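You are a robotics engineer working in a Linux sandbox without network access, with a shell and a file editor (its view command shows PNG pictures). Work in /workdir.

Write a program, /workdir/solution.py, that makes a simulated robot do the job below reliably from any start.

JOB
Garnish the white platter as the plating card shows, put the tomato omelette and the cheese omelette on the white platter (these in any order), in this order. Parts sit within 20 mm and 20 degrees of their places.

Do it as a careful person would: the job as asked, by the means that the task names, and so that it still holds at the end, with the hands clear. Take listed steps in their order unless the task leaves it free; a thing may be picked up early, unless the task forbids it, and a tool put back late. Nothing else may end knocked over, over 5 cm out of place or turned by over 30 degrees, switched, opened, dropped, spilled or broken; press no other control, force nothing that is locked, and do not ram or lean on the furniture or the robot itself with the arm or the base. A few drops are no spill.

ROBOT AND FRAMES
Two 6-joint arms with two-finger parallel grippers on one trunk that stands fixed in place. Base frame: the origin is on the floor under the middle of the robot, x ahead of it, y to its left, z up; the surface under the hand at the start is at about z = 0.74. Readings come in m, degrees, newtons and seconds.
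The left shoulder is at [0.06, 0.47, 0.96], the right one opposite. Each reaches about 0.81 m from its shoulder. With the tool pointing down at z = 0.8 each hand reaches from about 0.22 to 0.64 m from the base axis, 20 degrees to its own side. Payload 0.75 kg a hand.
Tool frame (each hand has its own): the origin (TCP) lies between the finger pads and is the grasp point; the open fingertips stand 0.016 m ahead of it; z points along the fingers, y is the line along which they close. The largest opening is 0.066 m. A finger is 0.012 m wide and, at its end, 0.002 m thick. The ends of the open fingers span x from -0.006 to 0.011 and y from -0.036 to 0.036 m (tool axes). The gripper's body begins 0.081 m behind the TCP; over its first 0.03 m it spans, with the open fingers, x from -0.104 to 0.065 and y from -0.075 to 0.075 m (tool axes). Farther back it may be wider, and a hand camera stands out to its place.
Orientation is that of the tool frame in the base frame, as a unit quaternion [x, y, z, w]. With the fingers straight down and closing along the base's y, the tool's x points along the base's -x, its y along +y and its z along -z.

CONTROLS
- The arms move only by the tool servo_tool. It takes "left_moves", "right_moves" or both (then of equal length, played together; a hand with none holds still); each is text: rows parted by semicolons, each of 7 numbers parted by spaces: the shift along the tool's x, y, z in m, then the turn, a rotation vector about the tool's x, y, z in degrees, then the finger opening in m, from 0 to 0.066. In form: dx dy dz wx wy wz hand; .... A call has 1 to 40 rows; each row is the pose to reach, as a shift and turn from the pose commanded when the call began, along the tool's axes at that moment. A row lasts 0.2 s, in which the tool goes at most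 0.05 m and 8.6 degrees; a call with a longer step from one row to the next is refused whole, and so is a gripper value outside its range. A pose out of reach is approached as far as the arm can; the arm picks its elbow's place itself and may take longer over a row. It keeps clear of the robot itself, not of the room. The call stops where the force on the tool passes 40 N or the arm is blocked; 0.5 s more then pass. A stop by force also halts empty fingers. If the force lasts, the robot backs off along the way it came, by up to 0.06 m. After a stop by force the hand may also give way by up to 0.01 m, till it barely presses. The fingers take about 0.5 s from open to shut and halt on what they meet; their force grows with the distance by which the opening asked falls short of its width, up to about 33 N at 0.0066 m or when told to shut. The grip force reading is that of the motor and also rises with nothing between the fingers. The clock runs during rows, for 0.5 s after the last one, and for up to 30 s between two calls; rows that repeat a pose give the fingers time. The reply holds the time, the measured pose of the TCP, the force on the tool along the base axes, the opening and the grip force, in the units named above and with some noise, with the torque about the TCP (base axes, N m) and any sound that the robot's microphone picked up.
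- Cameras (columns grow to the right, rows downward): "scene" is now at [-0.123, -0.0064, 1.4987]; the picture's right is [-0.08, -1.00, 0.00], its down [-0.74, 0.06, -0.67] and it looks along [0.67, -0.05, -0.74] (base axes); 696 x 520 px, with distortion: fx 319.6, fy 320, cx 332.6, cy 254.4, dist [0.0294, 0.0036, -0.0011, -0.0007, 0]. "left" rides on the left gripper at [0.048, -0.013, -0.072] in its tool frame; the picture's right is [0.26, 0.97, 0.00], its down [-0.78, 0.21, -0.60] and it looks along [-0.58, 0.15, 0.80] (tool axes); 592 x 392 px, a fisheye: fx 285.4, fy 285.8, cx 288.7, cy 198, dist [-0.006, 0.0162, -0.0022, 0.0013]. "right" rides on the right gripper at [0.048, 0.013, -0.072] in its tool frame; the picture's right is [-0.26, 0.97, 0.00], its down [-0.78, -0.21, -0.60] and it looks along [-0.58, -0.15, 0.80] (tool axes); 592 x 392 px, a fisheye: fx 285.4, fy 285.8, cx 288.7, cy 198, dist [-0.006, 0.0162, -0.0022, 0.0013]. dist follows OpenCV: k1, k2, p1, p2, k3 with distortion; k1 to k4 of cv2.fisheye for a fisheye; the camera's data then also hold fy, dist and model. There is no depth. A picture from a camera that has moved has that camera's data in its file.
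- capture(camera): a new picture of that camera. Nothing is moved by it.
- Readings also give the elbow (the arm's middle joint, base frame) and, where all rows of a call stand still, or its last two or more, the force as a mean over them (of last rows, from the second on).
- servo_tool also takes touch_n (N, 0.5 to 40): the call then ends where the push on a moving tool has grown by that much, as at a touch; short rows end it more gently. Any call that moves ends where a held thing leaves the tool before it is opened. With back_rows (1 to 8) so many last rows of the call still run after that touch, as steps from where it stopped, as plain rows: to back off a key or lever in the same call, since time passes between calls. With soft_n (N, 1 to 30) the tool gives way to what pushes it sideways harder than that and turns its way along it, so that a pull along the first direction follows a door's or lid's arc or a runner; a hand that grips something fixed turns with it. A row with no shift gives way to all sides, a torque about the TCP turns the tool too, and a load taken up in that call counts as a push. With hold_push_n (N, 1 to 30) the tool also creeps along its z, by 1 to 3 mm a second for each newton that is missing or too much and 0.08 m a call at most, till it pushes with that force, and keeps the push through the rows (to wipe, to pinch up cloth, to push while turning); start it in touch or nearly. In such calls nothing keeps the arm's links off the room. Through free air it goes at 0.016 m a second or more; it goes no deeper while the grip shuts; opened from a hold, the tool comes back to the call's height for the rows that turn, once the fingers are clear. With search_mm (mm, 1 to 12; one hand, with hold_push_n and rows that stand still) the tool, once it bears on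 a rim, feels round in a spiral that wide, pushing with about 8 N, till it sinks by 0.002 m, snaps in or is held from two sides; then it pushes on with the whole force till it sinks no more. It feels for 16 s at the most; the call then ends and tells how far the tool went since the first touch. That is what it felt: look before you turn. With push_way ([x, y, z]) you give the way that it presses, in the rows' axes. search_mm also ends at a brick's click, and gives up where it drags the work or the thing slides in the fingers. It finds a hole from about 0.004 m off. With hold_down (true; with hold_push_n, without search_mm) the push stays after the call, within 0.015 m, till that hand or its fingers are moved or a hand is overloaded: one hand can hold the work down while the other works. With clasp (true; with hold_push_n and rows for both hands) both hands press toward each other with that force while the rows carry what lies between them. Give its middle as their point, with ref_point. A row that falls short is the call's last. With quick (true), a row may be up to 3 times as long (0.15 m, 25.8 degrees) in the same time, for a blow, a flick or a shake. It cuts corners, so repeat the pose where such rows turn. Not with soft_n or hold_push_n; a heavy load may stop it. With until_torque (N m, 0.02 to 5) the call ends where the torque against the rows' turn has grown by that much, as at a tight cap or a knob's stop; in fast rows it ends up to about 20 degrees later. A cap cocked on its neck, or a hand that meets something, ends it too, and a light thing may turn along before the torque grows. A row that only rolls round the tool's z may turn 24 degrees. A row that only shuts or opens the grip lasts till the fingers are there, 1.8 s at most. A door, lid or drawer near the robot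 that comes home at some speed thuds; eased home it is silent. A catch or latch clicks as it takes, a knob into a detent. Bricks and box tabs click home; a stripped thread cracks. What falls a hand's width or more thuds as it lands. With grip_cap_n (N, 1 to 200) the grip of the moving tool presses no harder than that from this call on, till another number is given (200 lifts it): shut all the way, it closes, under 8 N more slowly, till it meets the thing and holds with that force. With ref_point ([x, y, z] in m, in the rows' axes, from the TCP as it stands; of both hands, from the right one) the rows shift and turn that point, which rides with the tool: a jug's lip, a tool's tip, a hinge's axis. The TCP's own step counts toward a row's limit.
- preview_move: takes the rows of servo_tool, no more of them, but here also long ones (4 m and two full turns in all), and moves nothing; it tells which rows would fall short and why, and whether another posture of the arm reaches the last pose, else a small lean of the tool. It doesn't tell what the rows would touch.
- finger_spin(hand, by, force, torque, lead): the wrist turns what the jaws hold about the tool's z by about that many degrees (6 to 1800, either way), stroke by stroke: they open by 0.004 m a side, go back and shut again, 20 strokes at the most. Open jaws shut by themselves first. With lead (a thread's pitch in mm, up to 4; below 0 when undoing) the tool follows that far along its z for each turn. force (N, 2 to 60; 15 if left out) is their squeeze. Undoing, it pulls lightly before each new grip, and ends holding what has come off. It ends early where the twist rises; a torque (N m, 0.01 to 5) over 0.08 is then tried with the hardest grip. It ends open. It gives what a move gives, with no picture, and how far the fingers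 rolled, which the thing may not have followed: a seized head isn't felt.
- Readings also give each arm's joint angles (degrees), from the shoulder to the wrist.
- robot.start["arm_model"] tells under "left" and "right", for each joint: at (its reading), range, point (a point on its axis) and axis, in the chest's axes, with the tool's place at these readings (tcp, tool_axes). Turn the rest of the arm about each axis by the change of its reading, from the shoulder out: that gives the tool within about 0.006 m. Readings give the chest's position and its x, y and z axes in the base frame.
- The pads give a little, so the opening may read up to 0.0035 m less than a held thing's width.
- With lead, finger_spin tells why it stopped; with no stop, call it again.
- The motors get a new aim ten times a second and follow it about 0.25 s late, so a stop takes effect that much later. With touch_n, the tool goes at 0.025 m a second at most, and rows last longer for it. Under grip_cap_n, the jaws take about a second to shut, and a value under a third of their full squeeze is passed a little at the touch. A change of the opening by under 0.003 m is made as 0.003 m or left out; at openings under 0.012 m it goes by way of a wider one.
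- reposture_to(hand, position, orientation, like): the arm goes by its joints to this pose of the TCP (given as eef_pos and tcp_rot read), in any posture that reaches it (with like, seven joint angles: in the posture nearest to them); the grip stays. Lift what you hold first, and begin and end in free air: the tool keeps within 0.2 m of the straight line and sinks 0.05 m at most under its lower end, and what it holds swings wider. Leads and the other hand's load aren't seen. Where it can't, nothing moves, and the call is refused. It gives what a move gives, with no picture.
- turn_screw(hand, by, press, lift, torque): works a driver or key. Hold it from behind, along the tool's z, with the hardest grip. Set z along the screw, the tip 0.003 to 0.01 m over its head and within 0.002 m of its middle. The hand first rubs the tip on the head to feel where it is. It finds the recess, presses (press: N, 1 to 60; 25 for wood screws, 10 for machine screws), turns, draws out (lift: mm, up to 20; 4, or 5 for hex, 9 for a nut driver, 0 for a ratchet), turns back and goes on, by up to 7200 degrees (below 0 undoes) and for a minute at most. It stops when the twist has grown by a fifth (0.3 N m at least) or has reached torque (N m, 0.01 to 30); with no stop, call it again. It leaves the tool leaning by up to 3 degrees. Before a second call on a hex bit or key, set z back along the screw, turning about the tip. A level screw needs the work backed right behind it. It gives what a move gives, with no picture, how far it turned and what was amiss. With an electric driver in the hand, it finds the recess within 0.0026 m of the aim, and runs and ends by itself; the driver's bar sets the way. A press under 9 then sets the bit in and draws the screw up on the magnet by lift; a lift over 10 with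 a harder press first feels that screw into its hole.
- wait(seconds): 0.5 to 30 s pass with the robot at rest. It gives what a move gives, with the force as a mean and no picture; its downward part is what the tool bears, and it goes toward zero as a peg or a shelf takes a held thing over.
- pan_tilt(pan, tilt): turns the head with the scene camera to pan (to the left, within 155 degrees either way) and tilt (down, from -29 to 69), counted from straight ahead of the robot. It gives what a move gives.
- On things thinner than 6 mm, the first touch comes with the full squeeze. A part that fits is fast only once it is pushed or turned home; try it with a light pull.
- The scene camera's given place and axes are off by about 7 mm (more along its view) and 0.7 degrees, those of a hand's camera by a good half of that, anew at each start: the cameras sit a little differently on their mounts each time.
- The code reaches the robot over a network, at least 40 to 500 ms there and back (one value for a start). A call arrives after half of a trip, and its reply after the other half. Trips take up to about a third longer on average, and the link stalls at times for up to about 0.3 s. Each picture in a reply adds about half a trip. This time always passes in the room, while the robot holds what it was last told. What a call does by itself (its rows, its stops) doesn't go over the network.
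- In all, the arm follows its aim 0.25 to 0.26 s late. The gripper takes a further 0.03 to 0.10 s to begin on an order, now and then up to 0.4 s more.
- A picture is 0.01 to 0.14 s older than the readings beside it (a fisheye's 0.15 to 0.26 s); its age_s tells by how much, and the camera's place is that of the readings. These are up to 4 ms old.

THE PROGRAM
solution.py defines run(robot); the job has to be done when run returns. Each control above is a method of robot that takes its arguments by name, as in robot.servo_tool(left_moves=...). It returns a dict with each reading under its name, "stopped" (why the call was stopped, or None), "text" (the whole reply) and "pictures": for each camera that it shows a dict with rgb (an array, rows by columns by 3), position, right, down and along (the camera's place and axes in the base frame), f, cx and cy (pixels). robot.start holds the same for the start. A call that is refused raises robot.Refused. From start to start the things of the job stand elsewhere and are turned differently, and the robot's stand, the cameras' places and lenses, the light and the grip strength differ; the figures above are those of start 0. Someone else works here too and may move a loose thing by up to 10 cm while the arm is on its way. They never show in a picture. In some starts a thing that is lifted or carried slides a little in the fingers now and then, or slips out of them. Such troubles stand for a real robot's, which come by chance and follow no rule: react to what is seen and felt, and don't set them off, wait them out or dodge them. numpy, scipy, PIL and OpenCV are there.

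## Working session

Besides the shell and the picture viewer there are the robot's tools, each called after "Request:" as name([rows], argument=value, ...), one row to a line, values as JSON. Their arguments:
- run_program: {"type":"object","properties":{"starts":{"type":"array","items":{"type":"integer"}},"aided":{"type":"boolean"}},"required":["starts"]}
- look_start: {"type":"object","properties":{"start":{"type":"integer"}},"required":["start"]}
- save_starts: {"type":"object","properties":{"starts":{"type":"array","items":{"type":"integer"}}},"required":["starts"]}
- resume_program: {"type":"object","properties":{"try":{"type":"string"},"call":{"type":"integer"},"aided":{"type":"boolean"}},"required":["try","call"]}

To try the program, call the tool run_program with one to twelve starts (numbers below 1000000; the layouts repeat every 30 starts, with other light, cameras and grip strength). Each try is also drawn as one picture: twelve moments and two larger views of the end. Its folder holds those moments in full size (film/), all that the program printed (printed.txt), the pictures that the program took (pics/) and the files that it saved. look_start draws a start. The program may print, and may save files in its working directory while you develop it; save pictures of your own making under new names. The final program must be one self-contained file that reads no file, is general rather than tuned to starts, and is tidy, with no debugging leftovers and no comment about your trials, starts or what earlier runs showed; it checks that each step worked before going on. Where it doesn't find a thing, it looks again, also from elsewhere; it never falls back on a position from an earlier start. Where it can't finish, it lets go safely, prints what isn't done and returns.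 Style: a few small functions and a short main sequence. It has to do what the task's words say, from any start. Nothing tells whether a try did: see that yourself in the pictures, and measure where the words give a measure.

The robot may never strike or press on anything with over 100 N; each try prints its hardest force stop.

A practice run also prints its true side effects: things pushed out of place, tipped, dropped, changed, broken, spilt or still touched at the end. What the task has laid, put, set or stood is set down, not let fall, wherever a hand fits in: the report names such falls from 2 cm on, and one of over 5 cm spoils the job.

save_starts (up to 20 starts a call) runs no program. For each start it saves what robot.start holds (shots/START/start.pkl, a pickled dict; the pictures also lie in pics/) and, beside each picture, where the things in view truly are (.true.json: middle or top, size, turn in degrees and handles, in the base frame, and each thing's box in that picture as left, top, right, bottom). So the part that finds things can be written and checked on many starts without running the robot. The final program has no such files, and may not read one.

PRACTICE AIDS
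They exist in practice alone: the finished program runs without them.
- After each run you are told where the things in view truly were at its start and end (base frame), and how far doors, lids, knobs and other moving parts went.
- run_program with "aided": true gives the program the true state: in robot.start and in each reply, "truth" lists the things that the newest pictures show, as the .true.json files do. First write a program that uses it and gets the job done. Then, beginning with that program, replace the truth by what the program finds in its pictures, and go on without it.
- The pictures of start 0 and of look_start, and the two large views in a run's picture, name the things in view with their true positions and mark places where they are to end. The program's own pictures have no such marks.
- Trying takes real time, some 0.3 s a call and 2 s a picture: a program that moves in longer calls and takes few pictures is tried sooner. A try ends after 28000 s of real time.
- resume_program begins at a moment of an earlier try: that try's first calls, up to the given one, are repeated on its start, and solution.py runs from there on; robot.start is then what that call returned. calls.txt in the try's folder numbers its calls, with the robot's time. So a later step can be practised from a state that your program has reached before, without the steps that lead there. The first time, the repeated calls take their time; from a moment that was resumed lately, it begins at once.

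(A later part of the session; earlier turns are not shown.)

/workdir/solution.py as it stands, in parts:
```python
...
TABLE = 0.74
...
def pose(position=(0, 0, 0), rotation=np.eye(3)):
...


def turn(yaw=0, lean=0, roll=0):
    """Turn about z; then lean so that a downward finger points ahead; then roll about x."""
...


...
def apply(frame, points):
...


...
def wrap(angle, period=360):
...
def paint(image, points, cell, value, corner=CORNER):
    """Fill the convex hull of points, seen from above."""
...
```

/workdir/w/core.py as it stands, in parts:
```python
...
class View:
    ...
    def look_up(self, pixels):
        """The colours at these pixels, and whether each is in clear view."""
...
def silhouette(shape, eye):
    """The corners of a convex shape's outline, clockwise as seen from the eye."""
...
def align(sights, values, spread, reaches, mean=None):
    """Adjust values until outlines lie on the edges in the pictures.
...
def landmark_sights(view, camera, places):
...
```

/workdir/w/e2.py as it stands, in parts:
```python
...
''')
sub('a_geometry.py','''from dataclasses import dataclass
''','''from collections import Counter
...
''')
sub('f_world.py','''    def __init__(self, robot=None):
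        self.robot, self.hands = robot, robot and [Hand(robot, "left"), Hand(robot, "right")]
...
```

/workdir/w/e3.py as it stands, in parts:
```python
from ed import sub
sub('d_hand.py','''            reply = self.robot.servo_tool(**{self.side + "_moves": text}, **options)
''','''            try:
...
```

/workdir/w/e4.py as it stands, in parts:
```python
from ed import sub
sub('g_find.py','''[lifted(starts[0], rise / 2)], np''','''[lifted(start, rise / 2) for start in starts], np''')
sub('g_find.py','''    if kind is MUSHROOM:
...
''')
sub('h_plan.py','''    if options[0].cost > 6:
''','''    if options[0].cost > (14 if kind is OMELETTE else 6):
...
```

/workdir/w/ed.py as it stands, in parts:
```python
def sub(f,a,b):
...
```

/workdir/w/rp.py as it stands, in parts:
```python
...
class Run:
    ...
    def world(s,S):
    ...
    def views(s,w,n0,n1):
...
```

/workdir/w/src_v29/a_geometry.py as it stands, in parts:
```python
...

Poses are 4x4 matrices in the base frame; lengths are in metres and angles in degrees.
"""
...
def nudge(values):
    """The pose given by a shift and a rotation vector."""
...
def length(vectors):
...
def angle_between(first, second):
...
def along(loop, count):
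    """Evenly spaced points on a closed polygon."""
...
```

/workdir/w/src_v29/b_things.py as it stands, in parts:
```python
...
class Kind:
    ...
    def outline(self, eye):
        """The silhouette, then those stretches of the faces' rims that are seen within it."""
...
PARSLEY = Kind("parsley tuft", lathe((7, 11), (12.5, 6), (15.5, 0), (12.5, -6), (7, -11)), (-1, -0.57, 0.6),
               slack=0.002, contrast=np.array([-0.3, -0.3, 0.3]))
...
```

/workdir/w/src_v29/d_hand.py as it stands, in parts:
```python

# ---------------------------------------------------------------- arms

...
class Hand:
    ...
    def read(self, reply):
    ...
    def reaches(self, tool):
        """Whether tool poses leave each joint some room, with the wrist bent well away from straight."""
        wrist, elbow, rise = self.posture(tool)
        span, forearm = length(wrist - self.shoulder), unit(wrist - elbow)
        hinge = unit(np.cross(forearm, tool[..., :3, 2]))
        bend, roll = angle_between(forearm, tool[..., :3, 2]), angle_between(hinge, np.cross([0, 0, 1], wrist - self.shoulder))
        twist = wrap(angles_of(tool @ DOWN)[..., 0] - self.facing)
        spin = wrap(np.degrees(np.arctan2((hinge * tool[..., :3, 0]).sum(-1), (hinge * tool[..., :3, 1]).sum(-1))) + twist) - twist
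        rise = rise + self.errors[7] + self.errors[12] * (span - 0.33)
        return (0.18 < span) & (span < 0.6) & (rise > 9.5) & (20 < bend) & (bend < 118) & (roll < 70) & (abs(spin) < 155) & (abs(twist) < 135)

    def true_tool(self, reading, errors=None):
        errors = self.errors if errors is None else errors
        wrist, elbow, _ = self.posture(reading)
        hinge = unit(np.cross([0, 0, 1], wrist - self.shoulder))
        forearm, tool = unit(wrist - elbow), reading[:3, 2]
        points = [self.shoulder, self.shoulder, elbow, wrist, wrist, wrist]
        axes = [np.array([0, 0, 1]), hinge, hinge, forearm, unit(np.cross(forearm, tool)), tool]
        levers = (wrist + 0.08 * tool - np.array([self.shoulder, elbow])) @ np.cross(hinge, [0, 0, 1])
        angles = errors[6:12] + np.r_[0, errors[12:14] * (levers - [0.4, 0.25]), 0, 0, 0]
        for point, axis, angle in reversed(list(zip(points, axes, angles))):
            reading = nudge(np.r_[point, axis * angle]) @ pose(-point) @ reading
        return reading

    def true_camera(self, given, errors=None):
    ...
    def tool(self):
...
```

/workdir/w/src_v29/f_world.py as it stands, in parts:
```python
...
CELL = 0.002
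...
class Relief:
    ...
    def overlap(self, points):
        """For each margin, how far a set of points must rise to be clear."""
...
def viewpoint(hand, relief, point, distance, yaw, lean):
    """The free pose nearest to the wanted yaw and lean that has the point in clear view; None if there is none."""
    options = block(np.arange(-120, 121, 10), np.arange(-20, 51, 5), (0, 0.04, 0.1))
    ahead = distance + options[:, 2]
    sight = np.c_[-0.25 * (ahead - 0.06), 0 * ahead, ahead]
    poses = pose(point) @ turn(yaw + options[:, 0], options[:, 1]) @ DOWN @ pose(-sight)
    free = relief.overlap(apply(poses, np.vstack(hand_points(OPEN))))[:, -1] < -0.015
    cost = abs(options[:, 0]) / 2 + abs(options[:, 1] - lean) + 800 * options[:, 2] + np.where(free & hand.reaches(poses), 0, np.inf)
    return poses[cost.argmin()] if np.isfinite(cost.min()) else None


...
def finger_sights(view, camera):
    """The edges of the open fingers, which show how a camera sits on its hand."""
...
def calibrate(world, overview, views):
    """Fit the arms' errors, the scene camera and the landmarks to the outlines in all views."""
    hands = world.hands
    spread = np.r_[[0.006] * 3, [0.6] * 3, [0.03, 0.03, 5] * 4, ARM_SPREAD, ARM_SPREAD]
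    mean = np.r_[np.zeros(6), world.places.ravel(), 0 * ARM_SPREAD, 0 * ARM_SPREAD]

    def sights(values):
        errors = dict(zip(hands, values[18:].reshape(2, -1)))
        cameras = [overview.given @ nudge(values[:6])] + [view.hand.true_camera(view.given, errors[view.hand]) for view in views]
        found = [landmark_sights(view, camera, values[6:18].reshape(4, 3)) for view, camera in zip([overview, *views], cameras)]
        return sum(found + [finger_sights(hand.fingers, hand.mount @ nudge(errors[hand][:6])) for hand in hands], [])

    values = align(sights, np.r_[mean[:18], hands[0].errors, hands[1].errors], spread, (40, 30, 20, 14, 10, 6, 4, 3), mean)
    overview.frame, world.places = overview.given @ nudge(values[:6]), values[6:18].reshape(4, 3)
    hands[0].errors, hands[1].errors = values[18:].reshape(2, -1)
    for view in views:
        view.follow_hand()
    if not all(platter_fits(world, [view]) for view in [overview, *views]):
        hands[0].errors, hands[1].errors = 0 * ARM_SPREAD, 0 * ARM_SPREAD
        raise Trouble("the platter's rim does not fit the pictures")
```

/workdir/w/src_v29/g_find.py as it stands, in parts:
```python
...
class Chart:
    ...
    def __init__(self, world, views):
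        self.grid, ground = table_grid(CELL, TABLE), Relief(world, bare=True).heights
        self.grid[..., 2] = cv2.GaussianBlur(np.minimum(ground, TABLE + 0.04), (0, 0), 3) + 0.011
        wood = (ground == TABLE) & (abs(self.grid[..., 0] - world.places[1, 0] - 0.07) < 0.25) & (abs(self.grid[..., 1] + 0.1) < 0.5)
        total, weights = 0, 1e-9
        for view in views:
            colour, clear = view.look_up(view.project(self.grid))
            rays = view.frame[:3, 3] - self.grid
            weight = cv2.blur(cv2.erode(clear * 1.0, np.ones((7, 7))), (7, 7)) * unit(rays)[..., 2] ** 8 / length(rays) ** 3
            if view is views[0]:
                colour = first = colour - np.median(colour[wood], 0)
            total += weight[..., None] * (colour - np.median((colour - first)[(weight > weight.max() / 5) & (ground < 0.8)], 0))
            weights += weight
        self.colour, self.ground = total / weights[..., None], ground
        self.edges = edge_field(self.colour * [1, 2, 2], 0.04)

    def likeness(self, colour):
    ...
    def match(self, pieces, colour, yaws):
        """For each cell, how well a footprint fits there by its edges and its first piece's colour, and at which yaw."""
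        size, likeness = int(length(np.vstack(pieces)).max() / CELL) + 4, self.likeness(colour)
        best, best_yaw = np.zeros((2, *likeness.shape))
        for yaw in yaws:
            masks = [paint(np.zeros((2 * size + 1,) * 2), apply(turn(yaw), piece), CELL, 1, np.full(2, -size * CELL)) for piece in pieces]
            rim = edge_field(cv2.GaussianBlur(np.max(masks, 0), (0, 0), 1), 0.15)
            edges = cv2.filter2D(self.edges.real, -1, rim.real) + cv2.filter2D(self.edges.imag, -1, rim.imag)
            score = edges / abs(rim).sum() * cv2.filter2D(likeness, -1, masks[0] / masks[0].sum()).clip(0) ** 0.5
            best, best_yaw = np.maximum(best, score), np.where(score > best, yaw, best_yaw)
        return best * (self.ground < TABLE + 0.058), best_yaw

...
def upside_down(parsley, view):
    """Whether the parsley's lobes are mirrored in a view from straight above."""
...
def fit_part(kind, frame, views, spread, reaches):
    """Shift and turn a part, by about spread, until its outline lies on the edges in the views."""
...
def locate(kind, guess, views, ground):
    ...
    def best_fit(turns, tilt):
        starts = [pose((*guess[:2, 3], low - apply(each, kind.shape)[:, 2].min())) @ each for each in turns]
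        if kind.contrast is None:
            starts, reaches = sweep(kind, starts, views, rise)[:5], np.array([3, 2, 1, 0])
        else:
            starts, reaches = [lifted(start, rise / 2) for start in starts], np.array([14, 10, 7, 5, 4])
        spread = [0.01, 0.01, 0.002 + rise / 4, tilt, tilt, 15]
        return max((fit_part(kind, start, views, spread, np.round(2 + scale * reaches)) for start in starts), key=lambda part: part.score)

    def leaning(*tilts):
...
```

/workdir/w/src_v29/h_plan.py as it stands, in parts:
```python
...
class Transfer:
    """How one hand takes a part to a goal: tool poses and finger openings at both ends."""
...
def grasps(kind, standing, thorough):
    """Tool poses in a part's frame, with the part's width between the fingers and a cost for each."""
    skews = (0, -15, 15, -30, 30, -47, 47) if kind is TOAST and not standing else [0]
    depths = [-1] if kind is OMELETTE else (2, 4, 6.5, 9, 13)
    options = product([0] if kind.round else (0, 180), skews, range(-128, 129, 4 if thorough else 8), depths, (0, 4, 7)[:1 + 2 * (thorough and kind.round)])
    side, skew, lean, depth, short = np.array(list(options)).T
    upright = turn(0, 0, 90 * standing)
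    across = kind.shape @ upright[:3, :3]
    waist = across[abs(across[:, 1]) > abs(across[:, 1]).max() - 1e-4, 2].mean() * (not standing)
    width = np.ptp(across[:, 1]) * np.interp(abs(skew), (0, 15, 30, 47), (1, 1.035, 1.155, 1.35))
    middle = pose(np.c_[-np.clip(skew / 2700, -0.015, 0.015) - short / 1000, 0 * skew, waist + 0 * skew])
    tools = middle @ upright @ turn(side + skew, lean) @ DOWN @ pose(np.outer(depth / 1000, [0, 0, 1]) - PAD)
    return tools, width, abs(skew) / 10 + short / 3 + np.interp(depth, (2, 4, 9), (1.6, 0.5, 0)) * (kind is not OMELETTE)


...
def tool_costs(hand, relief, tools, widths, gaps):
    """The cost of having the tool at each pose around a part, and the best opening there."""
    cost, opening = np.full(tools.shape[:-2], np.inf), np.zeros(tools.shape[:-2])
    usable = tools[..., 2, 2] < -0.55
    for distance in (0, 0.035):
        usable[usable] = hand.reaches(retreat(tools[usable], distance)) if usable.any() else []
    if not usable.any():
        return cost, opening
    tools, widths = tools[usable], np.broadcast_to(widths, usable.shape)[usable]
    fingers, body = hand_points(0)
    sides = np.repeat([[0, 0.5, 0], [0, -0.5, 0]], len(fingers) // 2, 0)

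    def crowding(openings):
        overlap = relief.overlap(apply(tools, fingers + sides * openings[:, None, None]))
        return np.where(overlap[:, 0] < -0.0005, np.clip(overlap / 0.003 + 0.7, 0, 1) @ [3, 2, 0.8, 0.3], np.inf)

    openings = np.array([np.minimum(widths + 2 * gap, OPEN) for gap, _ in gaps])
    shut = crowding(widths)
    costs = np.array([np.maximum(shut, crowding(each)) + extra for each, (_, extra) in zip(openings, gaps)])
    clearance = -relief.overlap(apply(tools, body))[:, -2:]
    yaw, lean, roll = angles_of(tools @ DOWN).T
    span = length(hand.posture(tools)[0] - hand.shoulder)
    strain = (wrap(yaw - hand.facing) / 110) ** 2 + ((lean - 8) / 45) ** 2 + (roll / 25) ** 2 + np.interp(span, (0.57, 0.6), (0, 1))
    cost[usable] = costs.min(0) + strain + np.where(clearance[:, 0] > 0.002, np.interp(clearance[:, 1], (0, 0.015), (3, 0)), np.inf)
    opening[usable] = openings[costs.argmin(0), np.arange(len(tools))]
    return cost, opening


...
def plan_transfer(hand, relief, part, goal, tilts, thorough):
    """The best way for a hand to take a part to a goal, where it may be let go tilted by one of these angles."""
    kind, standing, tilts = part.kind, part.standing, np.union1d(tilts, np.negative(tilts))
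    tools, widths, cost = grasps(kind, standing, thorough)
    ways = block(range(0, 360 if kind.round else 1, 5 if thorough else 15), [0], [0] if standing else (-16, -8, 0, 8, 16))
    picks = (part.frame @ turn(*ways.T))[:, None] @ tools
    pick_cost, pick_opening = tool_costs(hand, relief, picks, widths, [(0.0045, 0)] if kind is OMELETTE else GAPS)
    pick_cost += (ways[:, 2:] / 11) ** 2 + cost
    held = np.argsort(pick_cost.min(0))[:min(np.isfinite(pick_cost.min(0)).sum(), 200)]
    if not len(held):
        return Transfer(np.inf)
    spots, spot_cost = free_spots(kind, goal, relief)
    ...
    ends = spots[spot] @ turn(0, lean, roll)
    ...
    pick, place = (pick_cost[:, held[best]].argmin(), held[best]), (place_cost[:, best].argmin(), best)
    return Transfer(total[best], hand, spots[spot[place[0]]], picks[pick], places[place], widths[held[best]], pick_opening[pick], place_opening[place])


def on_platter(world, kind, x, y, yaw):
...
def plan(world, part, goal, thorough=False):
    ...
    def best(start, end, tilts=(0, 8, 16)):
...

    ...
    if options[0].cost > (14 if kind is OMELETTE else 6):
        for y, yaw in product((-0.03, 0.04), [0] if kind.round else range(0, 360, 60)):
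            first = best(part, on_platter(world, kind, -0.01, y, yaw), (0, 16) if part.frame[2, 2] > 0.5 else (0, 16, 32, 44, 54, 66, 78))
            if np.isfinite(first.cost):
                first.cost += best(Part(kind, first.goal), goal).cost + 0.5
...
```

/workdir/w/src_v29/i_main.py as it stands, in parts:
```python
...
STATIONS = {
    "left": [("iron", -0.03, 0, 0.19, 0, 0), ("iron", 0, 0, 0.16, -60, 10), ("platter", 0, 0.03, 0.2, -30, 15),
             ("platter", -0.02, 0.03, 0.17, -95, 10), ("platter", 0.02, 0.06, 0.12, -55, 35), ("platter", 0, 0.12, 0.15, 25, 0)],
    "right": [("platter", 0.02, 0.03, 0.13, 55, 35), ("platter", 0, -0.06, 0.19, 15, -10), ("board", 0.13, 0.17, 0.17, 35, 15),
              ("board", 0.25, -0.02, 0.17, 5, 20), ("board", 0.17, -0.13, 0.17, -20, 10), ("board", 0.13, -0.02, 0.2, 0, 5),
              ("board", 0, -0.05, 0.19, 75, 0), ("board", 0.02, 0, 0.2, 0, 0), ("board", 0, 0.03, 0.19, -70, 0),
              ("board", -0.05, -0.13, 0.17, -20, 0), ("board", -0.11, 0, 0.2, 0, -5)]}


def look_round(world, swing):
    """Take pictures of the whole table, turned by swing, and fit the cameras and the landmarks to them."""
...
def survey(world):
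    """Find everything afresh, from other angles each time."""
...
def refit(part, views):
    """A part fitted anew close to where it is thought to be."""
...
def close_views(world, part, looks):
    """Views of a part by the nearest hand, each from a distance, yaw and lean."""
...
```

```bash
cd /workdir/w; python - <<'E'
from ed import sub
sub('d_hand.py','''        spin = wrap(np.degrees(np.arctan2((hinge * tool[..., :3, 0]).sum(-1), (hinge * tool[..., :3, 1]).sum(-1))) + twist) - twist
''','''        spin = np.degrees(np.arctan2((hinge * tool[..., :3, 0]).sum(-1), (hinge * tool[..., :3, 1]).sum(-1)))
        spin = wrap(spin + twist) - twist
''')
sub('d_hand.py','''        return (0.18 < span) & (span < 0.6) & (rise > 9.5) & (20 < bend) & (bend < 118) & (roll < 70) & (abs(spin) < 155) & (abs(twist) < 135)
''','''        arm_free = (0.18 < span) & (span < 0.6) & (rise > 9.5)
        return arm_free & (20 < bend) & (bend < 118) & (roll < 70) & (abs(spin) < 155) & (abs(twist) < 135)
''')
sub('d_hand.py','''    def true_tool(self, reading, errors=None):
''','''    def true_tool(self, reading, errors=None):
        """Where the tool really is when the motors read this pose."""
''')
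sub('f_world.py','''    cost = abs(options[:, 0]) / 2 + abs(options[:, 1] - lean) + 800 * options[:, 2] + np.where(free & hand.reaches(poses), 0, np.inf)
''','''    cost = np.where(free & hand.reaches(poses), abs(options - [0, lean, 0]) @ [0.5, 1, 800], np.inf)
''')
sub('g_find.py','''        wood = (ground == TABLE) & (abs(self.grid[..., 0] - world.places[1, 0] - 0.07) < 0.25) & (abs(self.grid[..., 1] + 0.1) < 0.5)
''','''        wood = (ground == TABLE) & (abs(self.grid[..., :2] - [world.board[0, 3] + 0.07, -0.1]) < [0.25, 0.5]).all(-1)
''')
sub('g_find.py','''        best, best_yaw = np.zeros((2, *likeness.shape))
''','''        best, best_yaw = np.zeros((2, *likeness.shape))
        blank, corner = np.zeros((2 * size + 1,) * 2), np.full(2, -size * CELL)
''')
sub('g_find.py','''paint(np.zeros((2 * size + 1,) * 2), apply(turn(yaw), piece), CELL, 1, np.full(2, -size * CELL))''','''paint(blank.copy(), apply(turn(yaw), piece), CELL, 1, corner)''')
sub('g_find.py','''        spread = [0.01, 0.01, 0.002 + rise / 4, tilt, tilt, 15]
        return max((fit_part(kind, start, views, spread, np.round(2 + scale * reaches)) for start in starts), key=lambda part: part.score)
''','''        spread, reaches = [0.01, 0.01, 0.002 + rise / 4, tilt, tilt, 15], np.round(2 + scale * reaches)
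        return max((fit_part(kind, start, views, spread, reaches) for start in starts), key=lambda part: part.score)
''')
sub('h_plan.py','''    options = product([0] if kind.round else (0, 180), skews, range(-128, 129, 4 if thorough else 8), depths, (0, 4, 7)[:1 + 2 * (thorough and kind.round)])
''','''    shorts = (0, 4, 7) if thorough and kind.round else [0]  # millimetres short of the part's middle
    options = product([0] if kind.round else (0, 180), skews, range(-128, 129, 4 if thorough else 8), depths, shorts)
''')
sub('h_plan.py','''    strain = (wrap(yaw - hand.facing) / 110) ** 2 + ((lean - 8) / 45) ** 2 + (roll / 25) ** 2 + np.interp(span, (0.57, 0.6), (0, 1))
    cost[usable] = costs.min(0) + strain + np.where(clearance[:, 0] > 0.002, np.interp(clearance[:, 1], (0, 0.015), (3, 0)), np.inf)
''','''    strain = (wrap(yaw - hand.facing) / 110) ** 2 + ((lean - 8) / 45) ** 2 + (roll / 25) ** 2
    tightness = np.where(clearance[:, 0] > 0.002, np.interp(clearance[:, 1], (0, 0.015), (3, 0)), np.inf)
    cost[usable] = costs.min(0) + strain + np.interp(span, (0.57, 0.6), (0, 1)) + tightness
''')
sub('h_plan.py','''    return Transfer(total[best], hand, spots[spot[place[0]]], picks[pick], places[place], widths[held[best]], pick_opening[pick], place_opening[place])
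''','''    return Transfer(total[best], hand, spots[spot[place[0]]], picks[pick], places[place],
                    widths[held[best]], pick_opening[pick], place_opening[place])
''')
sub('h_plan.py','''        for y, yaw in product((-0.03, 0.04), [0] if kind.round else range(0, 360, 60)):
            first = best(part, on_platter(world, kind, -0.01, y, yaw), (0, 16) if part.frame[2, 2] > 0.5 else (0, 16, 32, 44, 54, 66, 78))
''','''        tilts = (0, 16) if part.frame[2, 2] > 0.5 else (0, 16, 32, 44, 54, 66, 78)
        for y, yaw in product((-0.03, 0.04), [0] if kind.round else range(0, 360, 60)):
            first = best(part, on_platter(world, kind, -0.01, y, yaw), tilts)
''')
E
./build.sh; awk 'length>125{print FILENAME":"FNR": "$0}' src/*.py; grep -n -B3 '^# -----' ../solution.py | grep -c . ; python - <<'E'
import ast,re
s=open('/workdir/solution.py').read(); t=ast.parse(s)
names=[n.name for n in ast.walk(t) if isinstance(n,(ast.FunctionDef,ast.ClassDef))]+[x.id for n in t.body if isinstance(n,ast.Assign) for tt in n.targets for x in ast.walk(tt) if isinstance(x,ast.Name)]
print([n for n in names if len(re.findall(r'\b'+n+r'\b',s))<2])
print(sorted([(n.end_lineno-n.lineno+1,n.name) for n in ast.walk(t) if isinstance(n,ast.FunctionDef)])[-8:])
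L=s.split('\n')
for i,l in enumerate(L):
    if l.startswith('# ------'): print(i+1,repr(L[i-2][:10]),repr(L[i-1][:10]),l[-30:])
E
```

```text
src/b_things.py:36:         rims = [along(silhouette(face, eye), 48) for face in self.faces if (eye[2] - face[0, 2]) * np.sign(face[0, 2]) > 0.02]
src/d_hand.py:40:         bend, roll = angle_between(forearm, tool[..., :3, 2]), angle_between(hinge, np.cross([0, 0, 1], wrist - self.shoulder))
src/f_world.py:161:         cameras = [overview.given @ nudge(values[:6])] + [view.hand.true_camera(view.given, errors[view.hand]) for view in views]
src/f_world.py:162:         found = [landmark_sights(view, camera, values[6:18].reshape(4, 3)) for view, camera in zip([overview, *views], cameras)]
src/g_find.py:25:             total += weight[..., None] * (colour - np.median((colour - first)[(weight > weight.max() / 5) & (ground < 0.8)], 0))
src/g_find.py:54:             score *= cv2.filter2D(self.likeness((-0.6, -0.1, -0.35)), -1, np.pad(np.zeros((15, 15)), 6, constant_values=0.01))
src/h_plan.py:86:     cost = np.clip(overlap / 0.003, 0, 1) @ [4, 2, 0.3, 0] + length(shifts) / 0.006 + np.where(overlap[..., 0] > 0.002, np.inf, 0)
src/h_plan.py:102:     spot, lean, roll = np.array(list(product(range(len(spots)), [0] if standing else tilts, tilts if standing else (-8, 0, 8)))).T
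src/i_main.py:8:              ("platter", -0.02, 0.03, 0.17, -95, 10), ("platter", 0.02, 0.06, 0.12, -55, 35), ("platter", 0, 0.12, 0.15, 25, 0)],
src/i_main.py:9:     "right": [("platter", 0.02, 0.03, 0.13, 55, 35), ("platter", 0, -0.06, 0.19, 15, -10), ("board", 0.13, 0.17, 0.17, 35, 15),
src/i_main.py:48:     hand = min(world.hands, key=lambda hand: length(part.centre - hand.shoulder) + 0.3 * length(part.centre - hand.tool[:3, 3]))
src/i_main.py:62:     shown = [other for other in neighbours if views[-1].look_up(views[-1].outline(other.kind, other.frame)[0])[1].mean() > 0.8]
src/i_main.py:129:         return length(part.centre - goal) + 3.5 * taken + sum(length(part.centre - spot) < 0.02 for spot in world.failed_spots)
src/i_main.py:142:             if part.kind is not PARSLEY or setbacks > 2 or not upside_down(part, *close_views(world, part, [(0.05, 0, -20)])):
44
[]
[(17, 'serve'), (18, 'put_down'), (20, 'calibrate'), (20, 'pick_up'), (22, 'plan_transfer'), (25, 'align'), (27, 'tool_costs'), (34, 'locate')]
21 '' '' --------------------- geometry
96 '' '' ----------------------- shapes
171 '        re' '' --------------------- pictures
297 '' '' ------------------------- arms
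440 '' '' ----- the table's large things
503 '' '' ----- obstacles and free paths
675 '        ra' '' ------------ finding the parts
867 '        wo' '' ---------- planning a transfer
999 '    return' '' ---------------------- the job
```

```bash
cd /workdir/w; python - <<'E'
from ed import sub
import glob
for f in sorted(glob.glob('src/*.py'))[:-1]:
    s=open(f).read().rstrip('\n')+'\n\n'; open(f,'w').write(s)
for f in sorted(glob.glob('src/*.py'))[1:]:
    s='\n'+open(f).read().lstrip('\n'); open(f,'w').write(s)
sub('a_geometry.py','''Poses are 4x4 matrices''','''A survey with the head and hand cameras calibrates the arms and finds all parts by their outlines. Each part
is then inspected closely, moved with a planned, gentle grip, and checked; any surprise leads to a new survey.
Poses are 4x4 matrices''')
sub('b_things.py','''        rims = [along(silhouette(face, eye), 48) for face in self.faces if (eye[2] - face[0, 2]) * np.sign(face[0, 2]) > 0.02]
''','''        facing = [face for face in self.faces if (eye[2] - face[0, 2]) * np.sign(face[0, 2]) > 0.02]
        rims = [along(silhouette(face, eye), 48) for face in facing]
''')
sub('d_hand.py','''        bend, roll = angle_between(forearm, tool[..., :3, 2]), angle_between(hinge, np.cross([0, 0, 1], wrist - self.shoulder))
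''','''        bend = angle_between(forearm, tool[..., :3, 2])
        roll = angle_between(hinge, np.cross([0, 0, 1], wrist - self.shoulder))
''')
sub('f_world.py','''        errors = dict(zip(hands, values[18:].reshape(2, -1)))
        cameras = [overview.given @ nudge(values[:6])] + [view.hand.true_camera(view.given, errors[view.hand]) for view in views]
        found = [landmark_sights(view, camera, values[6:18].reshape(4, 3)) for view, camera in zip([overview, *views], cameras)]
        return sum(found + [finger_sights(hand.fingers, hand.mount @ nudge(errors[hand][:6])) for hand in hands], [])
''','''        places, errors = values[6:18].reshape(4, 3), dict(zip(hands, values[18:].reshape(2, -1)))
        found = landmark_sights(overview, overview.given @ nudge(values[:6]), places)
        for view in views:
            found += landmark_sights(view, view.hand.true_camera(view.given, errors[view.hand]), places)
        for hand in hands:
            found += finger_sights(hand.fingers, hand.mount @ nudge(errors[hand][:6]))
        return found
''')
sub('f_world.py','''    values = align(sights, np.r_[mean[:18], hands[0].errors, hands[1].errors], spread, (40, 30, 20, 14, 10, 6, 4, 3), mean)
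''','''    start = np.r_[mean[:18], hands[0].errors, hands[1].errors]
    values = align(sights, start, spread, (40, 30, 20, 14, 10, 6, 4, 3), mean)
''')
sub('g_find.py','''            total += weight[..., None] * (colour - np.median((colour - first)[(weight > weight.max() / 5) & (ground < 0.8)], 0))
''','''            cast = np.median((colour - first)[(weight > weight.max() / 5) & (ground < 0.8)], 0)
            total += weight[..., None] * (colour - cast)
''')
sub('g_find.py','''            score *= cv2.filter2D(self.likeness((-0.6, -0.1, -0.35)), -1, np.pad(np.zeros((15, 15)), 6, constant_values=0.01))
''','''            blue = self.likeness((-0.6, -0.1, -0.35))
            score *= cv2.filter2D(blue, -1, np.pad(np.zeros((15, 15)), 6, constant_values=0.01))
''')
sub('h_plan.py','''    cost = np.clip(overlap / 0.003, 0, 1) @ [4, 2, 0.3, 0] + length(shifts) / 0.006 + np.where(overlap[..., 0] > 0.002, np.inf, 0)
''','''    cost = np.clip(overlap / 0.003, 0, 1) @ [4, 2, 0.3, 0] + length(shifts) / 0.006
    cost[overlap[..., 0] > 0.002] = np.inf
''')
sub('h_plan.py','''    spot, lean, roll = np.array(list(product(range(len(spots)), [0] if standing else tilts, tilts if standing else (-8, 0, 8)))).T
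''','''    leans, rolls = ([0], tilts) if standing else (tilts, (-8, 0, 8))
    spot, lean, roll = np.array(list(product(range(len(spots)), leans, rolls))).T
''')
sub('i_main.py','''    "left": [("iron", -0.03, 0, 0.19, 0, 0), ("iron", 0, 0, 0.16, -60, 10), ("platter", 0, 0.03, 0.2, -30, 15),
             ("platter", -0.02, 0.03, 0.17, -95, 10), ("platter", 0.02, 0.06, 0.12, -55, 35), ("platter", 0, 0.12, 0.15, 25, 0)],
    "right": [("platter", 0.02, 0.03, 0.13, 55, 35), ("platter", 0, -0.06, 0.19, 15, -10), ("board", 0.13, 0.17, 0.17, 35, 15),
              ("board", 0.25, -0.02, 0.17, 5, 20), ("board", 0.17, -0.13, 0.17, -20, 10), ("board", 0.13, -0.02, 0.2, 0, 5),
              ("board", 0, -0.05, 0.19, 75, 0), ("board", 0.02, 0, 0.2, 0, 0), ("board", 0, 0.03, 0.19, -70, 0),
              ("board", -0.05, -0.13, 0.17, -20, 0), ("board", -0.11, 0, 0.2, 0, -5)]}
''','''    "left": [("iron", -0.03, 0, 0.19, 0, 0), ("iron", 0, 0, 0.16, -60, 10),
             ("platter", 0, 0.03, 0.2, -30, 15), ("platter", -0.02, 0.03, 0.17, -95, 10),
             ("platter", 0.02, 0.06, 0.12, -55, 35), ("platter", 0, 0.12, 0.15, 25, 0)],
    "right": [("platter", 0.02, 0.03, 0.13, 55, 35), ("platter", 0, -0.06, 0.19, 15, -10),
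              ("board", 0.13, 0.17, 0.17, 35, 15), ("board", 0.25, -0.02, 0.17, 5, 20),
              ("board", 0.17, -0.13, 0.17, -20, 10), ("board", 0.13, -0.02, 0.2, 0, 5),
              ("board", 0, -0.05, 0.19, 75, 0), ("board", 0.02, 0, 0.2, 0, 0), ("board", 0, 0.03, 0.19, -70, 0),
              ("board", -0.05, -0.13, 0.17, -20, 0), ("board", -0.11, 0, 0.2, 0, -5)]}
''')
sub('i_main.py','''    hand = min(world.hands, key=lambda hand: length(part.centre - hand.shoulder) + 0.3 * length(part.centre - hand.tool[:3, 3]))
''','''    hand = min(world.hands, key=lambda hand: length(part.centre - [hand.shoulder, hand.tool[:3, 3]]) @ [1, 0.3])
''')
sub('i_main.py','''    shown = [other for other in neighbours if views[-1].look_up(views[-1].outline(other.kind, other.frame)[0])[1].mean() > 0.8]
    return all(refit(other, views[-1:]).score > 0.3 for other in shown)
''','''    last = views[-1]
    shown = [other for other in neighbours if last.look_up(last.outline(other.kind, other.frame)[0])[1].mean() > 0.8]
    return all(refit(other, [last]).score > 0.3 for other in shown)
''')
sub('i_main.py','''        return length(part.centre - goal) + 3.5 * taken + sum(length(part.centre - spot) < 0.02 for spot in world.failed_spots)
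''','''        failures = sum(length(part.centre - spot) < 0.02 for spot in world.failed_spots)
        return length(part.centre - goal) + 3.5 * taken + failures
''')
sub('i_main.py','''            if part.kind is not PARSLEY or setbacks > 2 or not upside_down(part, *close_views(world, part, [(0.05, 0, -20)])):
''','''            doubtful = part.kind is PARSLEY and setbacks < 3
            if not (doubtful and upside_down(part, *close_views(world, part, [(0.05, 0, -20)]))):
''')
E
./build.sh dev_tail.py; awk 'length>120{print FILENAME":"FNR": "length}' src/*.py | wc -l; python -c "import core"; python t8.py 029_start214 43 c.png
```

```text
21
[np.float64(1.03), np.float64(-0.03)] True [ 0.45407856 -0.34642569  0.75888679] [ 0.45257531 -0.34572939  0.75927084] [([0.417, -0.423, 0.758], 0), ([0.377, -0.55, 0.746], 0), ([0.326, -0.365, 0.758], 0), ([0.471, -0.541, 0.746], 0)]
```

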